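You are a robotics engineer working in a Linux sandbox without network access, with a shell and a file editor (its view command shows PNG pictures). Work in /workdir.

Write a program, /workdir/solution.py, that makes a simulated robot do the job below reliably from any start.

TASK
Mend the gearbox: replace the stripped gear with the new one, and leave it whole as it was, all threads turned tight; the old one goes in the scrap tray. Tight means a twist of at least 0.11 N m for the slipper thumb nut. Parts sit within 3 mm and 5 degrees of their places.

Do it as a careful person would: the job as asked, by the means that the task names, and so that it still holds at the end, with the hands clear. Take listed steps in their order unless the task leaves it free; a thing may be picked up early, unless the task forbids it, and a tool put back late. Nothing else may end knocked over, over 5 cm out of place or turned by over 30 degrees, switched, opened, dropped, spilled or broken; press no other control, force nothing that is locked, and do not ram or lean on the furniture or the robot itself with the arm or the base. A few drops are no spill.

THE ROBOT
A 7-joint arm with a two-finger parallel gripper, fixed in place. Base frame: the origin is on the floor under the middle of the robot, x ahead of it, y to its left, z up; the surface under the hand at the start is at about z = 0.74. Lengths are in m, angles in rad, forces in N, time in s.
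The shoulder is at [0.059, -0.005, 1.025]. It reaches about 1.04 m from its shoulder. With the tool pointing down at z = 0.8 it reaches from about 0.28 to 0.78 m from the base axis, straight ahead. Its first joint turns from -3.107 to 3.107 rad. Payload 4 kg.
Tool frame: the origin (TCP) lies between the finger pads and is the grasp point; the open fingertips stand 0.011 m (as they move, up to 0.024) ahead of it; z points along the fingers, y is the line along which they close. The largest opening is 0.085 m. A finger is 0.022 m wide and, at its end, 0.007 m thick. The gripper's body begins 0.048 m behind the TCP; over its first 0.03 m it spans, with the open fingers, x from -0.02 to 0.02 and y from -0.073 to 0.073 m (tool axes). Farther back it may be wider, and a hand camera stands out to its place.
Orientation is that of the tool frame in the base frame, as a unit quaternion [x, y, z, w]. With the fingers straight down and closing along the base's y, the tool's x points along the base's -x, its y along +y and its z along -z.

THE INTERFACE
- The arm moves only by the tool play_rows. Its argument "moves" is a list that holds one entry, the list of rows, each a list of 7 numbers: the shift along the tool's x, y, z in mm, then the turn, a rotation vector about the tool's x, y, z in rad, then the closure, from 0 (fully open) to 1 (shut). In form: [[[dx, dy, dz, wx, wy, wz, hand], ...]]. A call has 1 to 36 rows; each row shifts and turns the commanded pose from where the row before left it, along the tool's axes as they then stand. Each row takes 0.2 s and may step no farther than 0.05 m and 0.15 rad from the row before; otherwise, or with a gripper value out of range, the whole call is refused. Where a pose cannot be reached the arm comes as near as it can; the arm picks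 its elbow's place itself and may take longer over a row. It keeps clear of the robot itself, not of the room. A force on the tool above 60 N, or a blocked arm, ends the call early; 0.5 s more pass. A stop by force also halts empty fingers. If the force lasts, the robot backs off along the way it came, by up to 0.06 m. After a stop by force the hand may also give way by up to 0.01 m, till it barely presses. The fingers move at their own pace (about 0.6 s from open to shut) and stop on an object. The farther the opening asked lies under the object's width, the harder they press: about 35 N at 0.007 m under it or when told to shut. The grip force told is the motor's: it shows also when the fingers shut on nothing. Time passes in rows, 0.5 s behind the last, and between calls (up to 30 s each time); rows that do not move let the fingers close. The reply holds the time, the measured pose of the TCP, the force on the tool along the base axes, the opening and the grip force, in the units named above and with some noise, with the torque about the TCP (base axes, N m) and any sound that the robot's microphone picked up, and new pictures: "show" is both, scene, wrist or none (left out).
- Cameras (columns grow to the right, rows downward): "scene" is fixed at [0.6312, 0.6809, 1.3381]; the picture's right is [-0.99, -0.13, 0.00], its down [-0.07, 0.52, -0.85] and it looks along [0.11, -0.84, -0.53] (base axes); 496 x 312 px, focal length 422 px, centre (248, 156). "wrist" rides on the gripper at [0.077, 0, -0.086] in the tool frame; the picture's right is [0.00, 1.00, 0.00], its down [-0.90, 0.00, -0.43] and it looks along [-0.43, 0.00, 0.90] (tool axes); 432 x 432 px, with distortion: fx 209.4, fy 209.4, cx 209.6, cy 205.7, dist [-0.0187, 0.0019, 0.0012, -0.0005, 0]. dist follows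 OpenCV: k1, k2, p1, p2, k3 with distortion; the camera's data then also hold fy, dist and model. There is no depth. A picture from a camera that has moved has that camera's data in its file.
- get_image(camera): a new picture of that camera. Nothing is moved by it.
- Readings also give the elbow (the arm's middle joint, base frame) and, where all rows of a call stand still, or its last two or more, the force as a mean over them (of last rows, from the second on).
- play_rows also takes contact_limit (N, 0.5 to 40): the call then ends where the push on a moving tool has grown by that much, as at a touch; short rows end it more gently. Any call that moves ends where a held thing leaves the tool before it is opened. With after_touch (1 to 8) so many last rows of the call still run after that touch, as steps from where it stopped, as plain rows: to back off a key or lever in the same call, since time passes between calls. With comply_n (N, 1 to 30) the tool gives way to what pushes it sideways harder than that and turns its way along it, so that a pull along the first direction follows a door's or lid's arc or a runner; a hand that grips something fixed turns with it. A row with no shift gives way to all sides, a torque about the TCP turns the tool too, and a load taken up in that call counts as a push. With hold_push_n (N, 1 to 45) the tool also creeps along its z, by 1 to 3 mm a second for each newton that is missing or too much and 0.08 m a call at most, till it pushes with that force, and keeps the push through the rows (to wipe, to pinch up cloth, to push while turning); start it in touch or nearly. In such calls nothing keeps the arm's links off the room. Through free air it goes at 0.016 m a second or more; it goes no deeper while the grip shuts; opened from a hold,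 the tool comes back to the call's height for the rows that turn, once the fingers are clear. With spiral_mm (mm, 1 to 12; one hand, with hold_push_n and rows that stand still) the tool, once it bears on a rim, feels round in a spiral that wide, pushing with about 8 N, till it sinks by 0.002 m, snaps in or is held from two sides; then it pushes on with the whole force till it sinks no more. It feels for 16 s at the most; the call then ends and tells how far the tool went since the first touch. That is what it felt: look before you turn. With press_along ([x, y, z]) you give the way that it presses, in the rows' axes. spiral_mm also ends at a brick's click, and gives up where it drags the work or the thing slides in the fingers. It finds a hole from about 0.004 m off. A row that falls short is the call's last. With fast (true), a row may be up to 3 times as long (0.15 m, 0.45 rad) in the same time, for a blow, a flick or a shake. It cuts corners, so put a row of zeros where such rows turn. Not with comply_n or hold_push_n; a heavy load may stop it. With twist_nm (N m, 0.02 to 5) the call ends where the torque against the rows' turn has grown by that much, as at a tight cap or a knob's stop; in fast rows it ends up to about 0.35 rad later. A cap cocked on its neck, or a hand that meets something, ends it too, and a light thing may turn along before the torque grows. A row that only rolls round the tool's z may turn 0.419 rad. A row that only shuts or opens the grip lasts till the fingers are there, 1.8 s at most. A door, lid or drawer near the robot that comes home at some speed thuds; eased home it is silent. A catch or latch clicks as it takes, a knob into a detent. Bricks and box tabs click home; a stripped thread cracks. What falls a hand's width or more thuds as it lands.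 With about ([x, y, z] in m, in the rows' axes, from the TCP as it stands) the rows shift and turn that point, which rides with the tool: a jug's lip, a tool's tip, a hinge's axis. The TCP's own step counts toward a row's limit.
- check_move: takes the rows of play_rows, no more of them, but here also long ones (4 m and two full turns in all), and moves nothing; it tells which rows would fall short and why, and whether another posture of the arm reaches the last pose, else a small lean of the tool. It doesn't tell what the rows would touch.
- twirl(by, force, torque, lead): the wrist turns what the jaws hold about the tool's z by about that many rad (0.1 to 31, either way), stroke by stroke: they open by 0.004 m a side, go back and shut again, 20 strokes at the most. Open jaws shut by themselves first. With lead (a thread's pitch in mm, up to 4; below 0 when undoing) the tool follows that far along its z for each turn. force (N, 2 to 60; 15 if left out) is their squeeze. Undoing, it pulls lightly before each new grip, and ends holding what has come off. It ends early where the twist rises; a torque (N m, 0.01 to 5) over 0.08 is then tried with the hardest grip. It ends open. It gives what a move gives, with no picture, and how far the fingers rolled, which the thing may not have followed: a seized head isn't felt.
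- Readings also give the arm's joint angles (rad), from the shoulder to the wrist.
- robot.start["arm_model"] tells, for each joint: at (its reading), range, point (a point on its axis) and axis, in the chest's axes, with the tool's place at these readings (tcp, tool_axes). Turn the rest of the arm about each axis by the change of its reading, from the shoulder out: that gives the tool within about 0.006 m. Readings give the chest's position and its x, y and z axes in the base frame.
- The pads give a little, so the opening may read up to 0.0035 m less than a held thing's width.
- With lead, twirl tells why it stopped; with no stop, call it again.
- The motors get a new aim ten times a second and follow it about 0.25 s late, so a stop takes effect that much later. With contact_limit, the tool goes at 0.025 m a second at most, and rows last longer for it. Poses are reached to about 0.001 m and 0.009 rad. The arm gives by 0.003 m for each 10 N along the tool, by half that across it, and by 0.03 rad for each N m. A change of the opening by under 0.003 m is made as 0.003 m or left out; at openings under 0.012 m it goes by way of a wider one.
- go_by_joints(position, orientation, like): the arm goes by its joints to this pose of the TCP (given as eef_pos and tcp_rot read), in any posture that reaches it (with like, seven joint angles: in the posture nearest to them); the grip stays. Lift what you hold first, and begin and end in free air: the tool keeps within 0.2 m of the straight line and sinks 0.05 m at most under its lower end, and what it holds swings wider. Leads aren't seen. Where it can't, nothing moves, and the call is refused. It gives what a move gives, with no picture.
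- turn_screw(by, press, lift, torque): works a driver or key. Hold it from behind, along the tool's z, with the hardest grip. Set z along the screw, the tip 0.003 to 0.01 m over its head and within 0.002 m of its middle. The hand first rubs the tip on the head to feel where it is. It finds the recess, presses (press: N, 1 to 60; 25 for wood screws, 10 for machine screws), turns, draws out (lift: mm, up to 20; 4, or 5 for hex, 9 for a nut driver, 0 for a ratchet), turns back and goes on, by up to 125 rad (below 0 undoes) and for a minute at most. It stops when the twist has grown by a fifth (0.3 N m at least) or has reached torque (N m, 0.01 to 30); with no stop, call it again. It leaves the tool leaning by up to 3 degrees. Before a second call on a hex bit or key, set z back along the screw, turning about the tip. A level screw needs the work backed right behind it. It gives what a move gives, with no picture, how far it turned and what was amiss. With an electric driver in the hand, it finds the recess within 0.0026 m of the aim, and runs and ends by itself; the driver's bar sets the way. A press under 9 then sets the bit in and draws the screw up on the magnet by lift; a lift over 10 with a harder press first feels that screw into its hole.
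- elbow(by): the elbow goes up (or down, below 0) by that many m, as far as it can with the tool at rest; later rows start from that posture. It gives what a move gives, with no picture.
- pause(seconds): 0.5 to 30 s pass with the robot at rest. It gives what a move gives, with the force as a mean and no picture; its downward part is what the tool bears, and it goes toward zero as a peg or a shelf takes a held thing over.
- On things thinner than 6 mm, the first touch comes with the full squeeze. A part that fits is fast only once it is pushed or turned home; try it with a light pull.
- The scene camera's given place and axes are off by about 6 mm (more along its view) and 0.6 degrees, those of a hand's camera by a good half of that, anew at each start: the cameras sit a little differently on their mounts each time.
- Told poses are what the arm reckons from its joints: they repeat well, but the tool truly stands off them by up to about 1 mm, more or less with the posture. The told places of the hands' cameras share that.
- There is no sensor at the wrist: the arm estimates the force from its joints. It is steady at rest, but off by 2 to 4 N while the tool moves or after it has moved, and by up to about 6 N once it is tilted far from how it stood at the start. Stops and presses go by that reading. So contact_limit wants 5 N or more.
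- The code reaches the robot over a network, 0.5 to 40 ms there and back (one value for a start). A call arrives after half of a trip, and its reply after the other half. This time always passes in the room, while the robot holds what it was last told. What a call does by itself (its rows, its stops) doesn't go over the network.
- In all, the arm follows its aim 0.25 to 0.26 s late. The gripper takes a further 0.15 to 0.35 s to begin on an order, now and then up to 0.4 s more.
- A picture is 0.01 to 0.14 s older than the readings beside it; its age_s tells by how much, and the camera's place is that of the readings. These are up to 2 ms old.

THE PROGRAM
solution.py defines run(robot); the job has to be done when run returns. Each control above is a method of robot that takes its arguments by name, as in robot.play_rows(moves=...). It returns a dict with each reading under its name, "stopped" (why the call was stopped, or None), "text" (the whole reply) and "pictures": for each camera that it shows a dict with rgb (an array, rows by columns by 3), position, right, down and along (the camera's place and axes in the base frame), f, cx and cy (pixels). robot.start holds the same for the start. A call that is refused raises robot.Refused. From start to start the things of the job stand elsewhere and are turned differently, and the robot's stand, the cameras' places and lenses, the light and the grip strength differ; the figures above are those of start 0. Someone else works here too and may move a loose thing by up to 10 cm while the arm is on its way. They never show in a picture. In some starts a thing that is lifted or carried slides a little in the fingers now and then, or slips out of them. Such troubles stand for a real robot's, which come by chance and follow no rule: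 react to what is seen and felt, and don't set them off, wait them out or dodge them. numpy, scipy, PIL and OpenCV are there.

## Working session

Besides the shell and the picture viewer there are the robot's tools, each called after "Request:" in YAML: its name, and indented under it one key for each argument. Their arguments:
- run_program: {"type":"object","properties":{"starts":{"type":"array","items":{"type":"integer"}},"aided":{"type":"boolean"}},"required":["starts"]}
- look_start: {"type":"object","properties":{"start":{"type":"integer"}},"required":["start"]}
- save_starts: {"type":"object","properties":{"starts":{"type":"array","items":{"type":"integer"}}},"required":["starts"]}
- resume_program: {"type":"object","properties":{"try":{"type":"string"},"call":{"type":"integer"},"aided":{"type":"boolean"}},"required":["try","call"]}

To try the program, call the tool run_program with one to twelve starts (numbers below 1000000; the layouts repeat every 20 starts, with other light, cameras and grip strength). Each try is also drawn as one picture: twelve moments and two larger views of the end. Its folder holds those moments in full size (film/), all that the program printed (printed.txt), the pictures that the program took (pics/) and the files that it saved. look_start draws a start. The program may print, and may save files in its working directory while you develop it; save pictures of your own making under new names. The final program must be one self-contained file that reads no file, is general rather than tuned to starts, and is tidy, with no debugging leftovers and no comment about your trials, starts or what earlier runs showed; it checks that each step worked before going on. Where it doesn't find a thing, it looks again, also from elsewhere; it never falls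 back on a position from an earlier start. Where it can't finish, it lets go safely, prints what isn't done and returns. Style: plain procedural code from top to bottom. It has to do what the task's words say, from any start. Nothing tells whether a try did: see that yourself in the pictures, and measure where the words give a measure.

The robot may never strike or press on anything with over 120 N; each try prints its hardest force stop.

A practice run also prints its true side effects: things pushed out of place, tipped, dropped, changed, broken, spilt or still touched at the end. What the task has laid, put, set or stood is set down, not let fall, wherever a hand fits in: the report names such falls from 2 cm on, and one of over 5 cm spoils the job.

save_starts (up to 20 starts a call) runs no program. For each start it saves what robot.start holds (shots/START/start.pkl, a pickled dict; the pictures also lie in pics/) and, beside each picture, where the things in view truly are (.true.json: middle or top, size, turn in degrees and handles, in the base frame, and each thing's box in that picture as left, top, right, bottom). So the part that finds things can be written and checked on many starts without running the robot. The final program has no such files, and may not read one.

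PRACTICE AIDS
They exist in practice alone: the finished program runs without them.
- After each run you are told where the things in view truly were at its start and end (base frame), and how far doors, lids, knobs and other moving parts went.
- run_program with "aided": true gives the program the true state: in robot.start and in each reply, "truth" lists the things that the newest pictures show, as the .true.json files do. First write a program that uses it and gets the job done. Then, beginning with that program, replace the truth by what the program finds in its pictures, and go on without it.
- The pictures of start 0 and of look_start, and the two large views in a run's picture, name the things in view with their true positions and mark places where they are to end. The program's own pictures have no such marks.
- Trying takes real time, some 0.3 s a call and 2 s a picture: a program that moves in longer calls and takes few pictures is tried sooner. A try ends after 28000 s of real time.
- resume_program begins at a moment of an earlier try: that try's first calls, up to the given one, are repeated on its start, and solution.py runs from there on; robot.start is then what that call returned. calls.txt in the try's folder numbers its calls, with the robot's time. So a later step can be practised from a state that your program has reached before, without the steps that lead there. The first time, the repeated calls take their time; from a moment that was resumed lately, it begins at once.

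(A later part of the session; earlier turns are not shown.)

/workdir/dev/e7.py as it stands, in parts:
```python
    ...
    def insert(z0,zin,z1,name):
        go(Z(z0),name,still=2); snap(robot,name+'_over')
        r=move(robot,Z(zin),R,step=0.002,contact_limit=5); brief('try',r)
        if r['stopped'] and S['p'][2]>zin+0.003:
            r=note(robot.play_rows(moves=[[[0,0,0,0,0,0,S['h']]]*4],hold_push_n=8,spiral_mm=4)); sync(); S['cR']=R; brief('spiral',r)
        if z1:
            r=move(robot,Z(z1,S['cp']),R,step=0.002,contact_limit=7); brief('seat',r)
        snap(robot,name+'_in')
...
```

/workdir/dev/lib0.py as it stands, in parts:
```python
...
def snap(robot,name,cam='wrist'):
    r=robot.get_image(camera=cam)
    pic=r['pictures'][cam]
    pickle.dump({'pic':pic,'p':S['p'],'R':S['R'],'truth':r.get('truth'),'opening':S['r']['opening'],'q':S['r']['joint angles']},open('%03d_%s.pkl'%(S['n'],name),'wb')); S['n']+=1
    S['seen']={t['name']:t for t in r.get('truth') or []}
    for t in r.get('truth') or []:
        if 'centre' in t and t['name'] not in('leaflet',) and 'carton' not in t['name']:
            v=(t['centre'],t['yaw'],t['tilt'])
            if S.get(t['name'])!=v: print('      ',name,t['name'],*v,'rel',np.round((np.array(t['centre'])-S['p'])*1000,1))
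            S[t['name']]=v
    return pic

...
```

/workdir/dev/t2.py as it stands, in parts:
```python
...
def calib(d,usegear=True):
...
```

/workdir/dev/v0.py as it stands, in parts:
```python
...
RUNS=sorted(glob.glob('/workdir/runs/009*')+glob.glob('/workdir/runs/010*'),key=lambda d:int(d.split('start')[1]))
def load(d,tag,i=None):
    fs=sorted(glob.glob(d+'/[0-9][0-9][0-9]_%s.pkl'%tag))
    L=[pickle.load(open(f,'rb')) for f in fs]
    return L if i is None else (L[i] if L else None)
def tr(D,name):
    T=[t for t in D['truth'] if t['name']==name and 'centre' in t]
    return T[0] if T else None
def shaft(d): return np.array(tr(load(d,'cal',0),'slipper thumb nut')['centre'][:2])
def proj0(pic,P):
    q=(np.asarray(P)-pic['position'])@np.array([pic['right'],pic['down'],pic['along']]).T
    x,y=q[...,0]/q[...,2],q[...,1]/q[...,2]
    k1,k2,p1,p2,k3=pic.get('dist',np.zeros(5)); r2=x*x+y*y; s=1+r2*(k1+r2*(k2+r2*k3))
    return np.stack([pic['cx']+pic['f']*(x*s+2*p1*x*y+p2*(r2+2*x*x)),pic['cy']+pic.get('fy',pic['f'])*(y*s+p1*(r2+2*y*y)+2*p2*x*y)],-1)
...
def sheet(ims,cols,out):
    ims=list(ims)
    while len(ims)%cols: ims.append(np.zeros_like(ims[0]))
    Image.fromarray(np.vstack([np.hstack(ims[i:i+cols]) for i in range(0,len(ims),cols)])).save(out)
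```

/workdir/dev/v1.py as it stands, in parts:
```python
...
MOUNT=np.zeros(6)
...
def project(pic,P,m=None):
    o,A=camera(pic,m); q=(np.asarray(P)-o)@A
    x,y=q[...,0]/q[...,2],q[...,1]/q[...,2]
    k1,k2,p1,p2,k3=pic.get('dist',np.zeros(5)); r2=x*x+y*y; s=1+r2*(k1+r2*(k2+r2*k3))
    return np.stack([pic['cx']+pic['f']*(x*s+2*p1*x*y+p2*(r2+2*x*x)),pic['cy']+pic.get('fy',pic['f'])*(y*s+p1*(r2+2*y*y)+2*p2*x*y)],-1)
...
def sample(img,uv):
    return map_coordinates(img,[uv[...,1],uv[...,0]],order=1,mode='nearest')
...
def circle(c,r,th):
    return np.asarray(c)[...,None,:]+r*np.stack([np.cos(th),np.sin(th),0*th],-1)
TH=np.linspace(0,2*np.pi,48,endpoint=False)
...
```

View /workdir/m1.png

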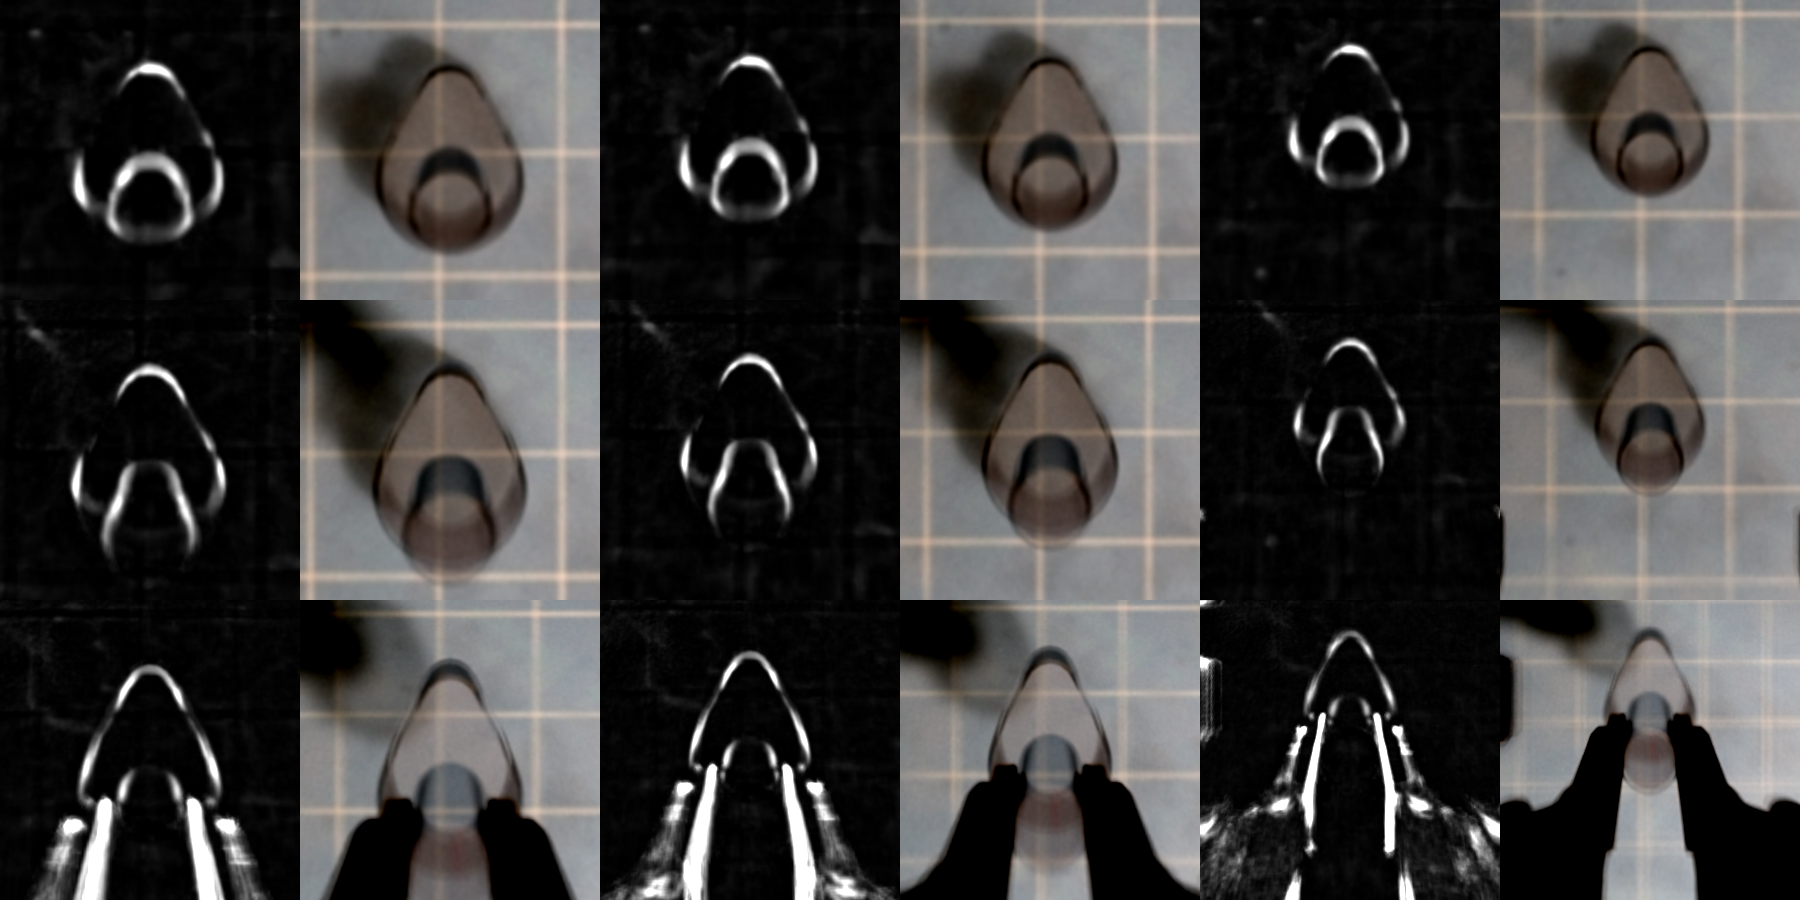

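```bash
cd /workdir/dev && cat > t4.py <<'E'
import v1
from v1 import *
import matplotlib; 
E
python -c "import matplotlib" ; cat > t4.py <<'E'
import v1
from v1 import *
C=pickle.load(open('calib.pkl','rb'))
def col(pic,P):
    uv=project(pic,P); rgb=np.stack([sample(pic['rgb'][...,k].astype(float),uv) for k in range(3)],-1)
    return np.median(rgb.reshape(-1,3),0)
def lc(c): l=np.log(c+6); return np.array([l[0]-l[1],l[2]-l[1],l.mean()])
R={}
for d in RUNS:
    x=C[d,0]; v1.MOUNT[:]=x[:6]; g=np.r_[x[6:8],0]; off=np.r_[x[6:8]-shaft(d),0]
    def add(k,pic,P):
        m=np.median(pic['rgb'][20:230,100:330].reshape(-1,3),0)
        R.setdefault(k,[]).append(np.r_[lc(col(pic,P)),lc(col(pic,P))-M])
    pic=load(d,'over',0)['pic']
    M=lc(col(pic,circle(g+[-.16,-.05,.74],0.03,TH)))
    add('mat over',pic,circle(g+[-.16,-.05,.74],0.03,TH))
    add('mat ring',pic,circle(g+[0,0,.74],0.11,TH))
    add('base',pic,circle(g+[0.025,-0.06,.745],0.005,TH))
    add('purple over',pic,circle(g+[0,0,.80],0.026,TH[20:28]))
    add('new over',pic,circle(g+[-.015,.155,.764],0.01,TH))
    pic=load(d,'cal',0)['pic']
    add('purple top',pic,circle(g+[0,0,.805],0.025,TH))
    add('nut top',pic,circle(g+[0,0,.852],0.007,TH))
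    add('mat cal',pic,circle(g+[-.16,-.05,.74],0.03,TH))
    add('new cal',pic,circle(g+[-.015,.155,.764],0.01,TH))
    for tag,name,r,z in (('plate_far','slipper plate',0.012,.744),('nut_far','slipper thumb nut',0.007,.75),('spring_far','slipper spring',0.005,.752),('old_park','stripped gear',0.012,.75),('old_park','stripped gear',0.03,.744),('cover_far','gear cover',0.018,.76),('new_far','new gear',0.012,.764)):
        D=load(d,tag,0)
        if D and tr(D,name): add(tag+str(r),D['pic'],circle(np.r_[tr(D,name)['centre'][:2],z]+off,r,TH))
    D=load(d,'nut_held',0)
    if D: add('shadow',D['pic'],D['p']*[1,1,0]+circle([0.05,-0.04,.74],0.005,TH))
    v1.MOUNT[:]=0
    pic=load(d,'overscene',0)['pic']
    M=lc(col(pic,circle(g+[-.16,-.05,.74],0.1,TH)))
    add('S mat',pic,circle(g+[-.16,-.05,.74],0.1,TH))
for k,v in R.items():
    v=np.array(v); print('%-18s'%k,'abs',v[:,:3].min(0),v[:,:3].max(0),'rel',v[:,3:].min(0),v[:,3:].max(0))
E
python t4.py; python - <<'E'
import sys; sys.path.insert(0,'/workdir/dev')
from v0 import *
sheet([cv2.resize(load(d,'over',0)['pic']['rgb'],(324,324),interpolation=cv2.INTER_AREA) for d in RUNS],6,'/workdir/m1.png')
sheet([load(d,'overscene',0)['pic']['rgb'] for d in RUNS[:16]],4,'/workdir/m2.png')
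E
```

```text
mat over           abs [-0.19 -0.07  4.48] [-0.05  0.06  4.84] rel [0. 0. 0.] [0. 0. 0.]
mat ring           abs [-0.17 -0.05  4.45] [-0.06  0.07  4.77] rel [-0.02 -0.02 -0.08] [0.06 0.02 0.06]
base               abs [ 0.03 -0.37  4.36] [ 0.16 -0.22  4.82] rel [ 0.2  -0.32 -0.24] [ 0.24 -0.27  0.06]
purple over        abs [0.37 0.02 3.36] [0.94 0.64 4.17] rel [ 0.49  0.   -1.24] [ 1.09  0.63 -0.39]
new over           abs [ 0.01 -0.18  5.01] [ 0.13 -0.07  5.32] rel [ 0.18 -0.14  0.48] [ 0.21 -0.12  0.65]
purple top         abs [ 0.14 -0.23  3.99] [ 0.32 -0.06  4.46] rel [ 0.27 -0.23 -0.63] [ 0.4  -0.08 -0.25]
nut top            abs [ 0.08 -0.63  4.34] [ 0.2  -0.48  4.8 ] rel [ 0.26 -0.58 -0.23] [ 0.29 -0.53  0.07]
mat cal            abs [-0.19 -0.05  4.45] [-0.06  0.06  4.93] rel [-0.01 -0.01 -0.08] [0.03 0.02 0.15]
new cal            abs [ 0.01 -0.18  4.98] [ 0.13 -0.07  5.42] rel [ 0.17 -0.14  0.4 ] [ 0.21 -0.11  0.71]
plate_far0.012     abs [-2.25  0.25  3.34] [-1.91  0.38  3.77] rel [-2.14  0.29 -1.34] [-1.77  0.35 -1.01]
nut_far0.007       abs [ 0.07 -0.72  4.46] [ 0.23 -0.56  4.89] rel [ 0.26 -0.68 -0.13] [ 0.3  -0.61  0.12]
spring_far0.005    abs [ 0.52 -0.21  3.92] [ 0.8  -0.02  4.48] rel [ 0.64 -0.15 -0.69] [ 0.94 -0.05 -0.27]
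old_park0.012      abs [ 0.23 -1.07  4.09] [ 0.37 -0.91  4.73] rel [ 0.4  -1.06 -0.45] [ 0.45 -0.96 -0.09]
old_park0.03       abs [ 1.13 -0.34  3.5 ] [ 1.55 -0.1   4.35] rel [ 1.27 -0.33 -1.04] [ 1.67 -0.16 -0.47]
cover_far0.018     abs [-0.17 -0.07  4.51] [-0.03  0.04  4.88] rel [ 0.02 -0.02 -0.21] [0.04 0.01 0.1 ]
new_far0.012       abs [ 0.   -0.18  5.11] [ 0.13 -0.07  5.41] rel [ 0.18 -0.13  0.41] [ 0.21 -0.11  0.63]
shadow             abs [-0.17 -0.13  3.87] [-0.03 -0.02  4.38] rel [ 0.01 -0.09 -0.76] [ 0.04 -0.06 -0.42]
S mat              abs [-0.18 -0.04  4.44] [-0.06  0.09  4.97] rel [0. 0. 0.] [0. 0. 0.]Traceback (most recent call last):
  File "<string>", line 1, in <module>
    import matplotlib
ModuleNotFoundError: No module named 'matplotlib'
```

View /workdir/m1.png

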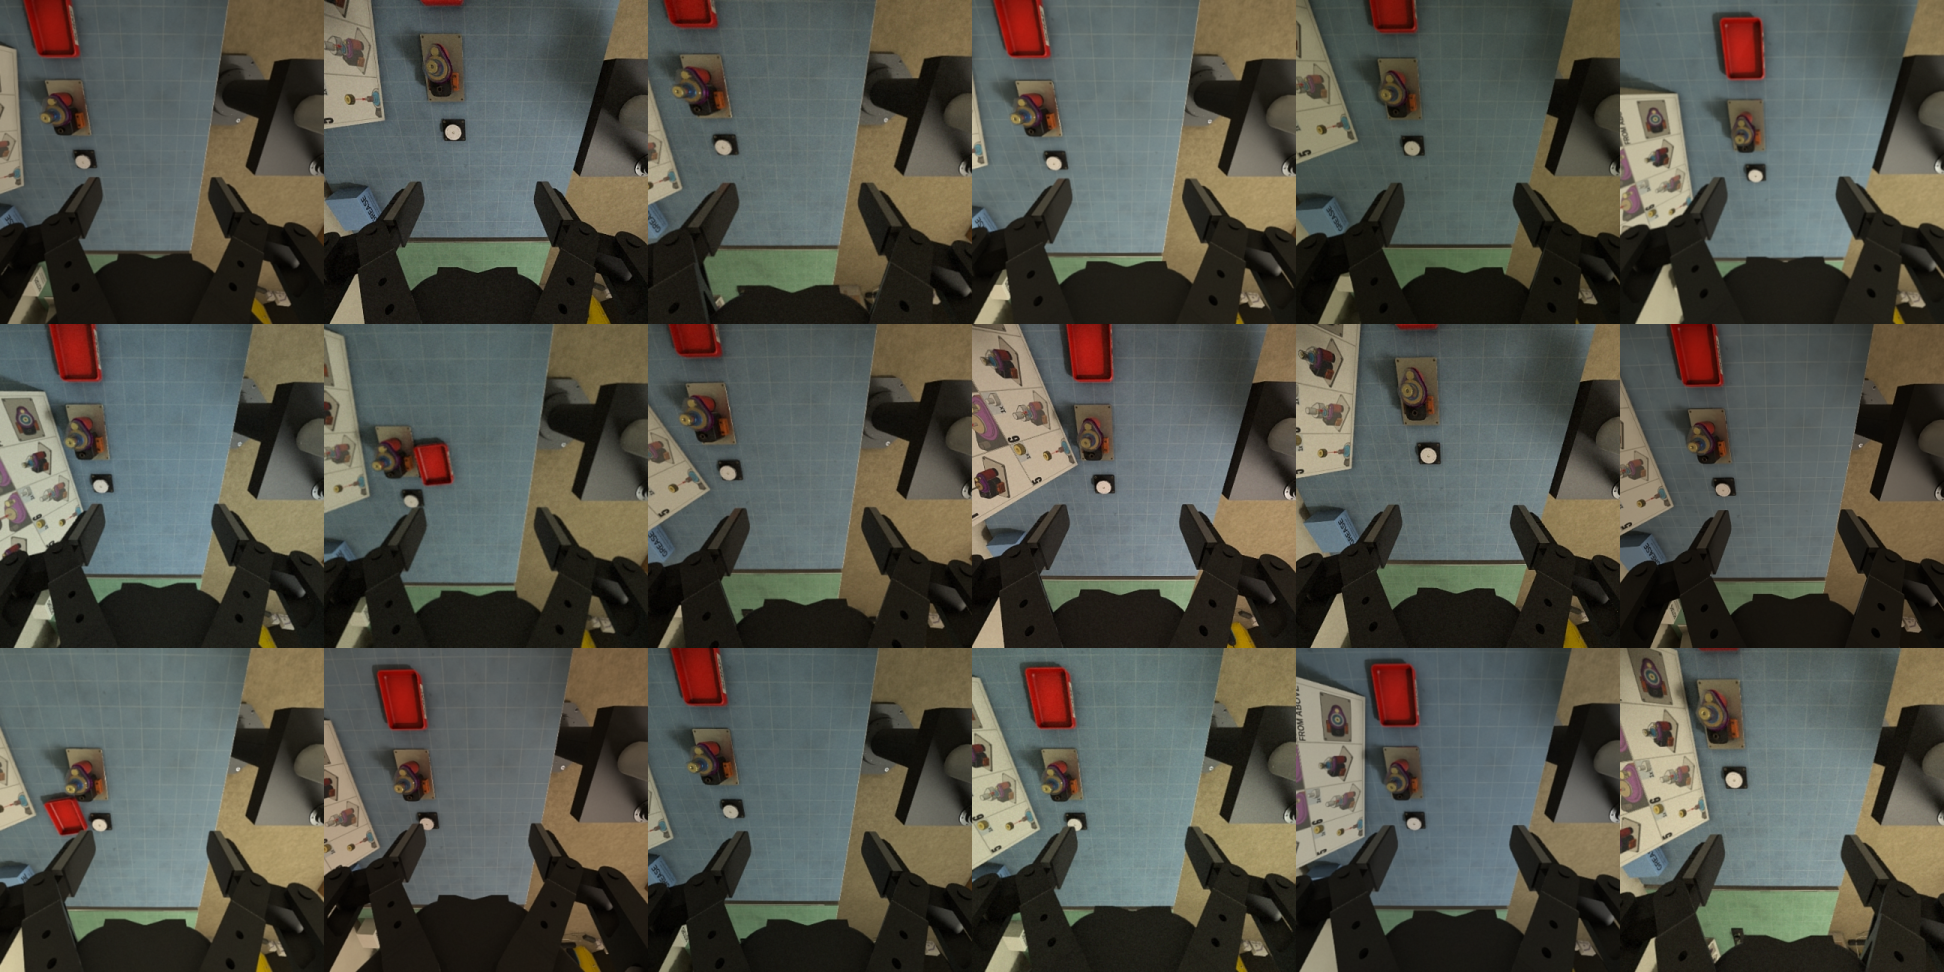

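View /workdir/m2.png

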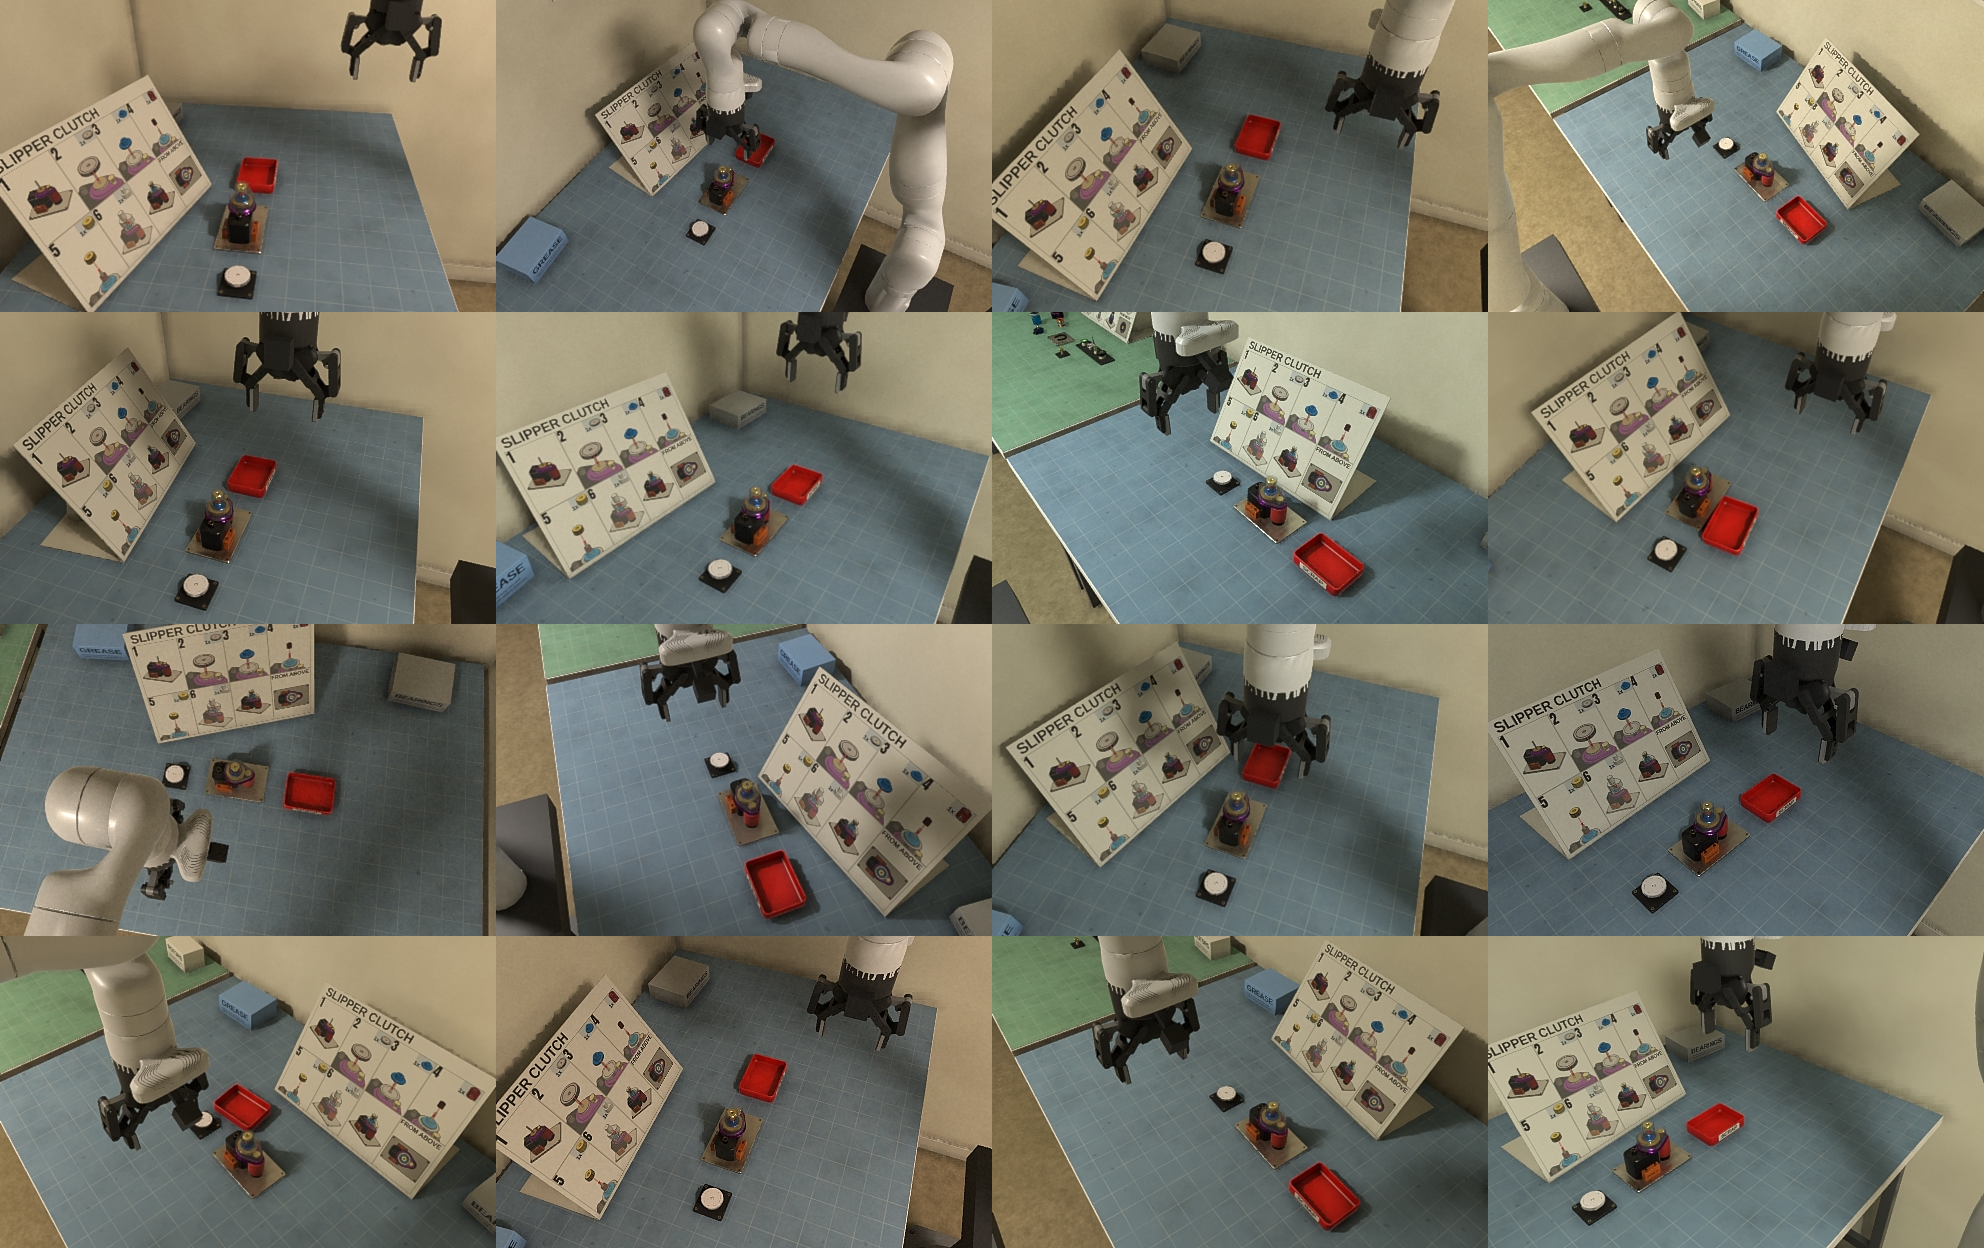

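```bash
cd /workdir/dev && cat > t5.py <<'E'
import v1
from v1 import *
from scipy.optimize import minimize
C=pickle.load(open('calib.pkl','rb'))
def ridge(pic):
    L=np.log(pic['rgb'].astype(np.float32).mean(2)+8)
    L=cv2.GaussianBlur(L,(0,0),0.7)
    O=cv2.morphologyEx(L,cv2.MORPH_OPEN,np.ones((5,5)))
    return cv2.morphologyEx(O,cv2.MORPH_BLACKHAT,cv2.getStructuringElement(cv2.MORPH_ELLIPSE,(7,7)))
def ridge2(pic):
    L=np.log(pic['rgb'].astype(np.float32).mean(2)+8)
    return cv2.GaussianBlur(L,(0,0),2.5)-cv2.GaussianBlur(L,(0,0),0.8)
def drop(R1,d,R2):
    a=np.arccos((R1-R2)/d)
    t=np.linspace(0,a,6)[:-1]; s=np.linspace(0,1,10)[:-1,None]; t2=np.linspace(a,np.pi,22)
    e=np.array([np.cos(a),np.sin(a)])
    h=np.r_[np.c_[d+R2*np.cos(t),R2*np.sin(t)],(1-s)*([d,0]+R2*e)+s*R1*e,R1*np.c_[np.cos(t2),np.sin(t2)]]
    return np.r_[h,h*[1,-1]]
data=[]
for tag in ('cover_far','cover_near','cover_lifted','cover_park'):
    for d in RUNS:
        D=load(d,tag,0)
        if D is None or tr(D,'gear cover') is None: continue
        x=C[d,0]
        t=tr(D,'gear cover'); c=np.array(t['centre'])+np.r_[x[6:8]-shaft(d),0]+[0,0.0078,-0.0272]
        data.append((tag,D['pic'],x[:6],c,np.clip(ridge(D['pic']),0,0.12)))
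def sc(p,tags):
    o=drop(*p[:3]*1e-3); s=[]
    for tag,pic,m,c,Rr in data:
        if tag not in tags: continue
        q=o[o[:,0]>0.012] if tag=='cover_lifted' else o
        s.append(sample(Rr,project(pic,c+np.c_[q[:,1],-q[:,0],np.full(len(q),p[3]*1e-3)],m)).mean())
    return -np.mean(s)
for tags in (['cover_far'],['cover_near'],['cover_lifted'],['cover_far','cover_near','cover_lifted']):
    r=minimize(sc,[27,30,12,18],args=(tags,),method='Nelder-Mead',options=dict(xatol=0.05,fatol=1e-5)); print(tags,r.x,r.fun)
E
python t5.py
```

```text
['cover_far'] [ 34.41  51.93 -17.52 -21.  ] -0.06569430232048035
['cover_near'] [26.07 31.4   9.65 18.34] -0.046200379729270935
['cover_lifted'] [24.11 35.15  7.84 21.37] -0.07538623362779617
['cover_far', 'cover_near', 'cover_lifted'] [25.4  34.    8.02 20.14] -0.04929543659090996/workdir/dev/t5.py:14: RuntimeWarning: invalid value encountered in arccos
  a=np.arccos((R1-R2)/d)
```

```bash
cd /workdir && for d in runs/009_* runs/010_*; do f=$d/log.txt; [ -f $f ] || f=$d/printed.txt; echo "${d#runs/0??_}"; grep -B1 -A2 'nut_off slipper thumb' $f | grep -v 'nut_held' | sed -E "s/ e \[[^]]*\] \[[^]]*\]//; s/'strokes.*//; s/slipper thumb nut//" | cut -c1-170; done
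```

```text
start0
twirl t 255.7 p [0.7408, -0.0004, 0.8791] F [0.6, 0.4, -0.8] T [-0.05, 0.07, 0.03] o 0.0202 g 34.5 ['fingers rolled: -9.425', 
       nut_off  [0.74, 0.0, 0.857] -15.0 1 rel [ -0.8   0.4 -22.1]
       nut_up  [0.739, 0.0, 0.903] 86.0 0 rel [ -1.1   0.1 -22.3]
start10
twirl t 255.6 p [0.5893, -0.0003, 0.8782] F [-1.2, -0.2, -0.2] T [0.02, -0.35, -0.19] o 0.0201 g 32.4 ['fingers rolled: -12.566', 
       nut_off  [0.59, 0.0, 0.857] 14.0 1 rel [  0.7   0.3 -21.2]
       nut_up  [0.59, 0.0, 0.904] 85.0 1 rel [ -0.6  -0.3 -20.8]
start2
twirl t 251.4 p [0.5893, -0.1, 0.8777] F [1.7, -0.1, -0.3] T [0.1, 0.15, -0.03] o 0.0197 g 32.5 ['fingers rolled: -12.392', 
       nut_off  [0.59, -0.1, 0.856] -8.0 0 rel [  0.7   0.  -21.7]
       nut_up  [0.59, -0.1, 0.903] 82.0 1 rel [  0.4   0.  -21.6]
start3
twirl t 255.1 p [0.7403, -0.0511, 0.8775] F [-0.2, -0.4, 0.0] T [0.07, 0.04, 0.01] o 0.02 g 44.6 ['fingers rolled: -9.425', 
       nut_off  [0.74, -0.051, 0.857] -23.0 0 rel [ -0.3   0.1 -20.5]
       nut_up  [0.74, -0.05, 0.904] 87.0 0 rel [  0.1  -0.2 -20.5]
start5
twirl t 260.3 p [0.6405, -0.0505, 0.8784] F [0.7, 0.5, -1.0] T [-0.05, 0.07, -0.03] o 0.0196 g 37.0 ['fingers rolled: -9.425', 
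       nut_off  [0.64, -0.05, 0.857] -11.0 1 rel [ -0.5   0.5 -21.4]
       nut_up  [0.64, -0.05, 0.906] 77.0 1 rel [  0.3  -0.3 -19.4]
start8
twirl t 255.1 p [0.7403, 0.0501, 0.879] F [0.3, -0.6, -1.1] T [-0.01, -0.14, -0.16] o 0.0199 g 40.0 ['fingers rolled: -9.425', 
       nut_off  [0.74, 0.05, 0.857] -13.0 0 rel [ -0.3  -0.1 -22. ]
       nut_up  [0.74, 0.05, 0.903] 87.0 1 rel [  0.1   0.2 -22. ]
start11
twirl t 250.3 p [0.5906, -0.1004, 0.8785] F [0.5, -0.4, -0.4] T [0.03, 0.06, -0.12] o 0.0201 g 32.0 ['fingers rolled: -9.425', 
       nut_off  [0.59, -0.101, 0.857] 4.0 0 rel [ -0.6  -0.6 -21.5]
       nut_up  [0.589, -0.101, 0.904] 85.0 1 rel [ -0.4  -0.9 -21.1]
start12
twirl t 255.2 p [0.6897, -0.0004, 0.8783] F [0.5, -0.4, 0.5] T [0.04, 0.12, -0.02] o 0.0202 g 41.4 ['fingers rolled: -12.566', 
       nut_off  [0.69, -0.001, 0.857] -5.0 1 rel [  0.3  -0.6 -21.3]
       nut_up  [0.69, 0.001, 0.905] 84.0 0 rel [ -0.1   0.6 -20.5]
start14
twirl t 262.2 p [0.6906, 0.0503, 0.8801] F [1.0, 0.7, 1.0] T [-0.13, 0.07, -0.04] o 0.02 g 30.9 ['fingers rolled: -12.566', 
       nut_off  [0.69, 0.05, 0.857] -3.0 0 rel [ -0.6  -0.3 -23.1]
       nut_up  [0.689, 0.049, 0.901] 88.0 1 rel [ -0.6  -1.  -23.6]
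start15
twirl t 251.6 p [0.6901, 0.0499, 0.8789] F [0.2, -0.6, -1.0] T [0.0, 0.16, -0.02] o 0.0197 g 42.8 ['fingers rolled: -12.566', 
       nut_off  [0.69, 0.049, 0.857] -12.0 1 rel [ -0.1  -0.9 -21.9]
       nut_up  [0.691, 0.049, 0.903] 78.0 1 rel [  0.9  -0.8 -21.8]
start16
twirl t 264.6 p [0.7406, -0.0003, 0.8771] F [0.7, 0.3, 0.7] T [-0.05, 0.25, 0.12] o 0.0201 g 44.9 ['fingers rolled: -12.566', 
       nut_off  [0.74, 0.0, 0.857] -14.0 1 rel [ -0.6   0.3 -20.1]
       nut_up  [0.74, 0.0, 0.905] 87.0 1 rel [ -0.3  -0.3 -20.1]
start17
twirl t 254.0 p [0.6894, 0.0486, 0.8762] F [2.1, -1.7, 0.4] T [0.21, 0.16, -0.11] o 0.02 g 33.2 ['fingers rolled: -12.566', 
       nut_off  [0.69, 0.049, 0.857] -6.0 1 rel [  0.6   0.4 -19.2]
       nut_up  [0.69, 0.051, 0.905] 85.0 1 rel [  0.1   1.1 -19.9]
start18
twirl t 255.4 p [0.6397, 0.0494, 0.881] F [-0.8, -0.5, -1.8] T [-0.02, -0.14, -0.02] o 0.0199 g 40.3 ['fingers rolled: -12.566', 
       nut_off  [0.64, 0.049, 0.857] 7.0 0 rel [  0.3  -0.4 -24. ]
       nut_up  [0.64, 0.051, 0.901] 88.0 0 rel [ -0.1   0.9 -23.7]
start19
twirl t 262.6 p [0.6396, -0.1004, 0.8774] F [-0.3, 0.8, -1.6] T [-0.02, -0.14, -0.19] o 0.02 g 33.6 ['fingers rolled: -12.566', 
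       nut_off  [0.64, -0.1, 0.856] -6.0 1 rel [  0.4   0.4 -21.4]
       nut_up  [0.64, -0.1, 0.904] 85.0 1 rel [  0.4  -0.3 -21.2]
start4
twirl t 255.0 p [0.7398, -0.0004, 0.8763] F [-0.2, -0.8, 0.4] T [0.16, -0.12, 0.05] o 0.02 g 39.1 ['fingers rolled: -12.566', 
       nut_off  [0.74, 0.0, 0.856] -13.0 1 rel [  0.2   0.4 -20.3]
       nut_up  [0.74, 0.001, 0.905] 88.0 1 rel [  0.4   1.3 -20.1]
start6
twirl t 253.8 p [0.5897, 0.0494, 0.8765] F [-1.7, 1.1, -1.2] T [0.02, -0.26, -0.19] o 0.0198 g 28.5 ['fingers rolled: -12.566', 
       nut_off  [0.59, 0.05, 0.857] 14.0 1 rel [  0.3   0.6 -19.5]
       nut_up  [0.59, 0.051, 0.905] 85.0 1 rel [ -0.4   1.1 -20.2]
start7
twirl t 263.7 p [0.6899, 0.0, 0.8773] F [0.4, 0.0, 2.4] T [0.05, 0.23, -0.1] o 0.0201 g 35.0 ['fingers rolled: -12.566', 
       nut_off  [0.69, 0.0, 0.857] -7.0 0 rel [  0.1   0.  -20.3]
       nut_up  [0.69, 0.0, 0.905] 84.0 1 rel [  0.    0.4 -20.2]
start9
twirl t 261.8 p [0.7405, -0.0519, 0.8772] F [-1.1, -0.3, 0.6] T [0.03, -0.16, -0.19] o 0.02 g 43.5 ['fingers rolled: -9.425', 
       nut_off  [0.74, -0.051, 0.857] -23.0 1 rel [ -0.5   0.9 -20.2]
       nut_up  [0.739, -0.049, 0.904] 88.0 1 rel [ -0.9   0.8 -20.7]
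```

```bash
cd /workdir/dev && cat > main.py <<'E'
"""Mend the gearbox: swap the stripped gear for the new one and put the rest back.

Lengths are in m. Heights are above the table, places are (x, y) in the base frame.
"""
import cv2
import numpy as np
from scipy.ndimage import gaussian_filter1d, map_coordinates
from scipy.optimize import least_squares
from scipy.spatial.transform import Rotation

# seat: height of the part's foot on the gearbox; reach: TCP above its foot when held;
# width: what the jaws read on it; gape: opening to pass round it; shut: opening to hold it;
# radius, face: its outline from above and the height of that over its foot.
PARTS = {
    "cover": dict(seat=0.061, reach=0.060, width=0.026, gape=0.045, shut=0.0,
                  radius=0.043, face=0.055),
    "nut": dict(seat=0.102, reach=0.0255, width=0.020, gape=0.033, shut=0.0,
                radius=0.010, face=0.010),
    "spring": dict(seat=0.089, reach=0.027, width=0.012, gape=0.028, shut=0.007,
                   radius=0.006, face=0.012),
    "plate": dict(seat=0.078, reach=0.029, width=0.016, gape=0.030, shut=0.0,
                  radius=0.016, face=0.003),
    "old gear": dict(seat=0.0715, reach=0.0215, width=0.043, gape=0.056, shut=0.0,
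                     radius=0.022, face=0.0063),
    "new gear": dict(seat=0.0715, reach=0.0215, width=0.043, gape=0.056, shut=0.0,
                     radius=0.022, face=0.0063),
}
# Bounds on (log R/G, log B/G, log brightness), each taken relative to the mat.
COLOURS = {
    "mat": ((-0.11, -0.17, -1.0), (0.12, 0.12, 0.45)),
    "black": ((-1.0, -1.0, -9.0), (1.0, 1.0, -0.7)),
    "gearbox": ((0.35, -0.05, -2.0), (9.0, 9.0, 0.3)),
    "tray": ((0.8, -0.7, -2.0), (9.0, 0.3, 0.5)),
    "nut": ((0.1, -1.3, -1.5), (0.5, -0.45, 1.0)),
    "spring": ((0.45, -0.5, -2.5), (9.0, 0.3, 0.6)),
    "plate": ((-9.0, -0.1, -2.5), (-0.6, 9.0, 0.3)),
    "old gear": ((0.2, -1.8, -1.5), (0.7, -0.65, 0.6)),
    "new gear": ((0.08, -0.35, 0.15), (0.35, 0.0, 9.0)),
}
# Weights on R, G, B that make each part brighter than what lies round it.
CONTRAST = {
    "nut": (0.5, 0.5, -1.0), "old gear": (0.5, 0.5, -1.0), "spring": (1.0, -0.5, -0.5),
    "plate": (-1.0, 0.0, 1.0), "new gear": (0.4, 0.3, 0.3), "hole": (0.0, -1.0, 0.0),
}
SHAFT_TOP = 0.110
NUT_TOP = 0.112
NUT_HOLE = 0.003
NUT_PITCH = 0.0008
PINION = dict(distance=0.028, radius=0.008, top=0.080)
PEG_HEIGHT = 0.018
TRAY = dict(sides=(0.09, 0.12), floor=0.004, rim=0.028)
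FINGERTIP = 0.024
FULL_OPENING = 0.085
CAMERA_AHEAD = 0.077
CARRY = 0.185
HOVER = 0.150
SURVEY = 0.360
TOUCH_FORCE = 6
NUT_TORQUE = 0.22
COVER_PUSH = 28

CELL = 0.0015
GRID = np.dstack(np.meshgrid(np.arange(0.2, 1.0, CELL), np.arange(-0.55, 0.55, CELL),
                             indexing="ij"))
ROUND = np.linspace(0, 2 * np.pi, 48, endpoint=False)

arm = {}    # commanded pose and closure, and the latest reply
world = {}  # what has been measured so far


# ---------------------------------------------------------------- pictures

def unit(angle):
    return np.stack([np.cos(angle), np.sin(angle)], -1)


def at_height(xy, height):
    xy = np.asarray(xy, float)
    return np.concatenate([xy, np.full(xy.shape[:-1] + (1,), world["table"] + height)], -1)


def project(pic, points, mount=None):
    """Pixels of base-frame points; mount is the camera's shift and turn from its told pose."""
    if mount is None:
        mount = world["mount"] if pic["camera"] == "wrist" else np.zeros(6)
    axes = Rotation.from_matrix(np.array([pic["right"], pic["down"], pic["along"]]).T)
    origin = pic["position"] + axes.apply(mount[:3])
    seen = (points - origin) @ (axes * Rotation.from_rotvec(mount[3:])).as_matrix()
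    depth = np.maximum(seen[..., 2], 1e-6)
    x, y = np.clip(seen[..., 0] / depth, -2, 2), np.clip(seen[..., 1] / depth, -2, 2)
    k1, k2, p1, p2, k3 = pic.get("dist", np.zeros(5))
    r2 = x * x + y * y
    gain = 1 + r2 * (k1 + r2 * (k2 + r2 * k3))
    u = x * gain + 2 * p1 * x * y + p2 * (r2 + 2 * x * x)
    v = y * gain + 2 * p2 * x * y + p1 * (r2 + 2 * y * y)
    return np.stack([pic["cx"] + pic["f"] * u, pic["cy"] + pic.get("fy", pic["f"]) * v], -1)


def sample(pic, image, xy, height):
    """Values of a one-channel image at the given places."""
    uv = project(pic, at_height(xy, height))
    return map_coordinates(image, [uv[..., 1], uv[..., 0]], order=1, mode="nearest")


def plan(pic, image, height):
    """The image as a map on GRID at that height, NaN where the picture ends."""
    uv = project(pic, at_height(GRID, height)).astype(np.float32)
    return cv2.remap(image, uv, None, cv2.INTER_LINEAR, borderValue=(np.nan,) * 4)


def look(robot, camera="wrist"):
    """A new picture, with its colours also given relative to the mat's."""
    pic = dict(robot.get_image(camera=camera)["pictures"][camera], camera=camera)
    pic["rgb"] = pic["rgb"].astype(np.float32)
    r, g, b = cv2.split(np.log(cv2.GaussianBlur(pic["rgb"], (0, 0), 0.7) + 6))
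    tones = cv2.merge([r - g, b - g, (r + g + b) / 3])
    if camera not in world["mat"]:
        ahead = (np.abs(GRID - (0.55, 0.0)) < (0.2, 0.25)).all(-1)
        world["mat"][camera] = np.nanmedian(plan(pic, tones, 0)[ahead], axis=0)
    pic["tones"] = tones - world["mat"][camera]
    return pic


def coloured(tones, name):
    low, high = COLOURS[name]
    return ((tones > low) & (tones < high)).all(-1).astype(np.float32)


def contrast(pic, name):
    return pic["rgb"] @ np.float32(CONTRAST[name])


def share(pic, name, xy, radius, height):
    """How much of a circle round xy has the named colour."""
    return sample(pic, coloured(pic["tones"], name), xy + radius * unit(ROUND), height).mean()


def disc(radius):
    side = 2 * int(radius / CELL) + 1
    return cv2.getStructuringElement(cv2.MORPH_ELLIPSE, (side, side))


def patches(pic, name, sides, height, gaps=0.002):
    """Middles of the patches of that colour and about that size, those ringed by mat first."""
    mask = coloured(plan(pic, pic["tones"], height), name).astype(np.uint8)
    mask = cv2.morphologyEx(mask, cv2.MORPH_CLOSE, disc(gaps))
    found = []
    for outline in cv2.findContours(mask, cv2.RETR_EXTERNAL, cv2.CHAIN_APPROX_NONE)[0]:
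        (column, row), size, _ = cv2.minAreaRect(outline)
        size = (np.sort(size) + 1) * CELL
        if (size > 0.55 * np.array(sides)).all() and (size < 1.3 * np.array(sides) + 0.01).all():
            xy = GRID[0, 0] + CELL * np.array([row, column])
            found.append((share(pic, "mat", xy, sides[1] + 0.012, 0), xy))
    return [xy for ringed, xy in sorted(found, key=lambda f: -f[0]) if ringed > 0.3]


def search_circles(pic, near, span, circles):
    """The centre near a place that best fits circles (contrast, radius, height), and the fit."""
    steps = np.arange(-span, span + 1e-6, 0.001)
    centres = near + np.dstack(np.meshgrid(steps, steps)).reshape(-1, 1, 2)
    fit = 0
    for name, radius, height in circles:
        inside, outside = (sample(pic, contrast(pic, name), centres + r * unit(ROUND[::2]), height)
                           for r in (radius - 0.0015, radius + 0.0015))
        fit = fit + np.tanh((inside - outside) / 25).mean(1) / len(circles)
    return centres[np.argmax(fit), 0], fit.max()


def fit_circle(pic, centre, name, radius, height):
    """Refines a circle's centre on its edge; also gives its radius and the edge's scatter."""
    image = contrast(pic, name)
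    radii = radius + np.linspace(-0.002, 0.002, 41)[:, None]
    terms = np.c_[unit(ROUND), np.ones(len(ROUND))]
    for _ in range(3):
        rays = sample(pic, image, centre + radii[..., None] * unit(ROUND), height)
        slope = -gaussian_filter1d(rays, 4, axis=0, order=1, mode="nearest")
        peak = np.clip(slope - 0.5 * slope.max(0), 0, None) ** 2 + 1e-12
        edge = (peak * radii).sum(0) / peak.sum(0)
        weight = trust = np.clip(slope.max(0) / (abs(np.median(slope.max(0))) + 1e-6), 0.01, 1)
        for _ in range(6):
            fit = np.linalg.lstsq(terms * weight[:, None], edge * weight, rcond=None)[0]
            weight = trust / np.hypot(1, (edge - terms @ fit) / 0.0002)
        centre = centre + fit[:2]
    return centre, fit[2], np.median(np.abs(edge - terms @ fit))


def nut_top(pic, near, span):
    """The middle of the nut on the gearbox, or None if it isn't there."""
    circles = [("hole", NUT_HOLE, NUT_TOP), ("nut", PARTS["nut"]["radius"], NUT_TOP)]
    centre, fit = search_circles(pic, near, span, circles)
    if fit < 0.55:
        return None
    return np.mean([fit_circle(pic, centre, *circle)[0] for circle in circles], axis=0)


def pinion_heading(pic, shaft):
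    """The direction from the shaft to the pinion."""
    places = shaft + PINION["distance"] * unit(ROUND)
    gold = contrast(pic, "nut")
    level = sample(pic, gold, places[:, None] + 0.005 * unit(ROUND), PINION["top"])
    rough = places[np.argmax(np.percentile(level, 25, axis=1))]
    circle = ("nut", PINION["radius"], PINION["top"])
    centre = fit_circle(pic, search_circles(pic, rough, 0.004, [circle])[0], *circle)[0]
    return np.arctan2(*(centre - shaft)[::-1])
E
cat > off.py <<'E'
from v0 import *
import main as M
np.set_printoptions(suppress=True,precision=2,linewidth=200)
C=pickle.load(open('/workdir/dev/calib.pkl','rb'))
class Fake:
    def __init__(s,pic): s.pic=pic
    def get_image(s,camera): return {'pictures':{camera:s.pic}}
def L(D,cam='wrist'): return M.look(Fake(D['pic']),cam)
def setup(d,cal=True):
    M.world.clear(); M.world.update(table=0.74,mat={},mount=np.zeros(6))
    p=L(load(d,'over',0))
    if cal: M.world['mount']=C[d,0][:6].copy()
    return p
E
cat > t6.py <<'E'
from off import *
import time
for d in RUNS:
    pic=setup(d,False); g=shaft(d); t=time.time()
    P=M.patches(pic,'gearbox',(0.054,0.07),0.06,0.012)
    s='%s box %s'%(d[-7:],[(np.round((p-g)*1e3),round(float(M.share(pic,'mat',p,0.082,0)),2)) for p in P])
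    sp=L(load(d,'overscene',0),'scene')
    P2=M.patches(sp,'gearbox',(0.054,0.07),0.06,0.012)
    s+=' S %s'%[np.round((p-g)*1e3) for p in P2]
    c=L(load(d,'cal',0))
    n=M.nut_top(c,P[0],0.03)
    s+=' nut %s'%np.round((n-g)*1e3,1)
    s+=' new %s'%[np.round((p-g-[-.015,.155])*1e3) for q in (c,sp) for p in M.patches(q,'new gear',(0.043,0.043),0.024)]
    s+=' tray %s'%[np.round((p-g-[-.01,-.185])*1e3) for q in (pic,sp) for p in M.patches(q,'tray',(0.09,0.12),0.02)]
    M.world['mount']=C[d,0][:6].copy()
    s+=' head %s'%np.degrees([M.pinion_heading(L(load(d,'cal',i)),C[d,0][6:8]) for i in (0,2,6)])
    print(s.replace('array',''))
E
time python t6.py
```

```text
_start0 box [(([-10., -12.]), 0.61)] S [([-8., 28.]), ([ -29., -170.])] nut [ 2.9 -3.2] new [([ 5., -3.]), ([-5.,  7.])] tray [([3., 6.]), ([-6., 20.])] head [-89.33 -89.67 -90.  ]
_start2 box [(([-10.,  -6.]), 0.8)] S [([-12.,  15.])] nut [ 2.6 -1.8] new [([ 3., -1.]), ([-4., -3.])] tray [([-24.,  -2.])] head [-90.2  -90.18 -90.33]
_start3 box [(([  0., -13.]), 0.54)] S [([9., 8.])] nut [ 6.2 -2.8] new [([7., 2.]), ([15., -8.])] tray [([ 16., -11.])] head [-89.97 -90.15 -90.21]
_start4 box [(([-10., -11.]), 0.59)] S [([  6., -10.])] nut [ 3.2 -2.8] new [([ 5., -0.]), ([25.,  7.])] tray [([5., 6.]), ([22.,  3.])] head [-89.93 -89.7  -89.77]
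_start5 box [(([-18.,  -6.]), 0.73)] S [([-13.,  22.])] nut [-4.2  0.6] new [([-4.,  3.]), ([-9.,  4.])] tray [([-3., 36.]), ([-2., 12.])] head [-89.57 -89.79 -89.81]Traceback (most recent call last):
  File "/workdir/dev/t6.py", line 11, in <module>
    n=M.nut_top(c,P[0],0.03)
                  ~^^^
IndexError: list index out of range

real	0m2.360s
user	0m2.102s
sys	0m0.481s
```

```bash
cd /workdir/dev && cat > t7.py <<'E'
from off import *
ims=[]
for d in RUNS:
    pic=setup(d,False); g=shaft(d)
    T=M.plan(pic,pic['tones'],0.06); rgb=np.nan_to_num(M.plan(pic,pic['rgb'],0.06))
    i,j=((g-M.GRID[0,0])/M.CELL).astype(int)
    m=M.coloured(T,'gearbox'); mat=M.coloured(T,'mat')
    a=rgb*1.3; a[m>0]=(255,0,255); a[mat>0]*=(0.6,1,0.6)
    ims.append(cv2.resize(np.clip(a[i-80:i+80,j-80:j+80],0,255).astype(np.uint8),None,fx=2,fy=2,interpolation=0))
sheet(ims,6,'/workdir/m1.png')
E
python t7.py
```

```text
(no output)
```

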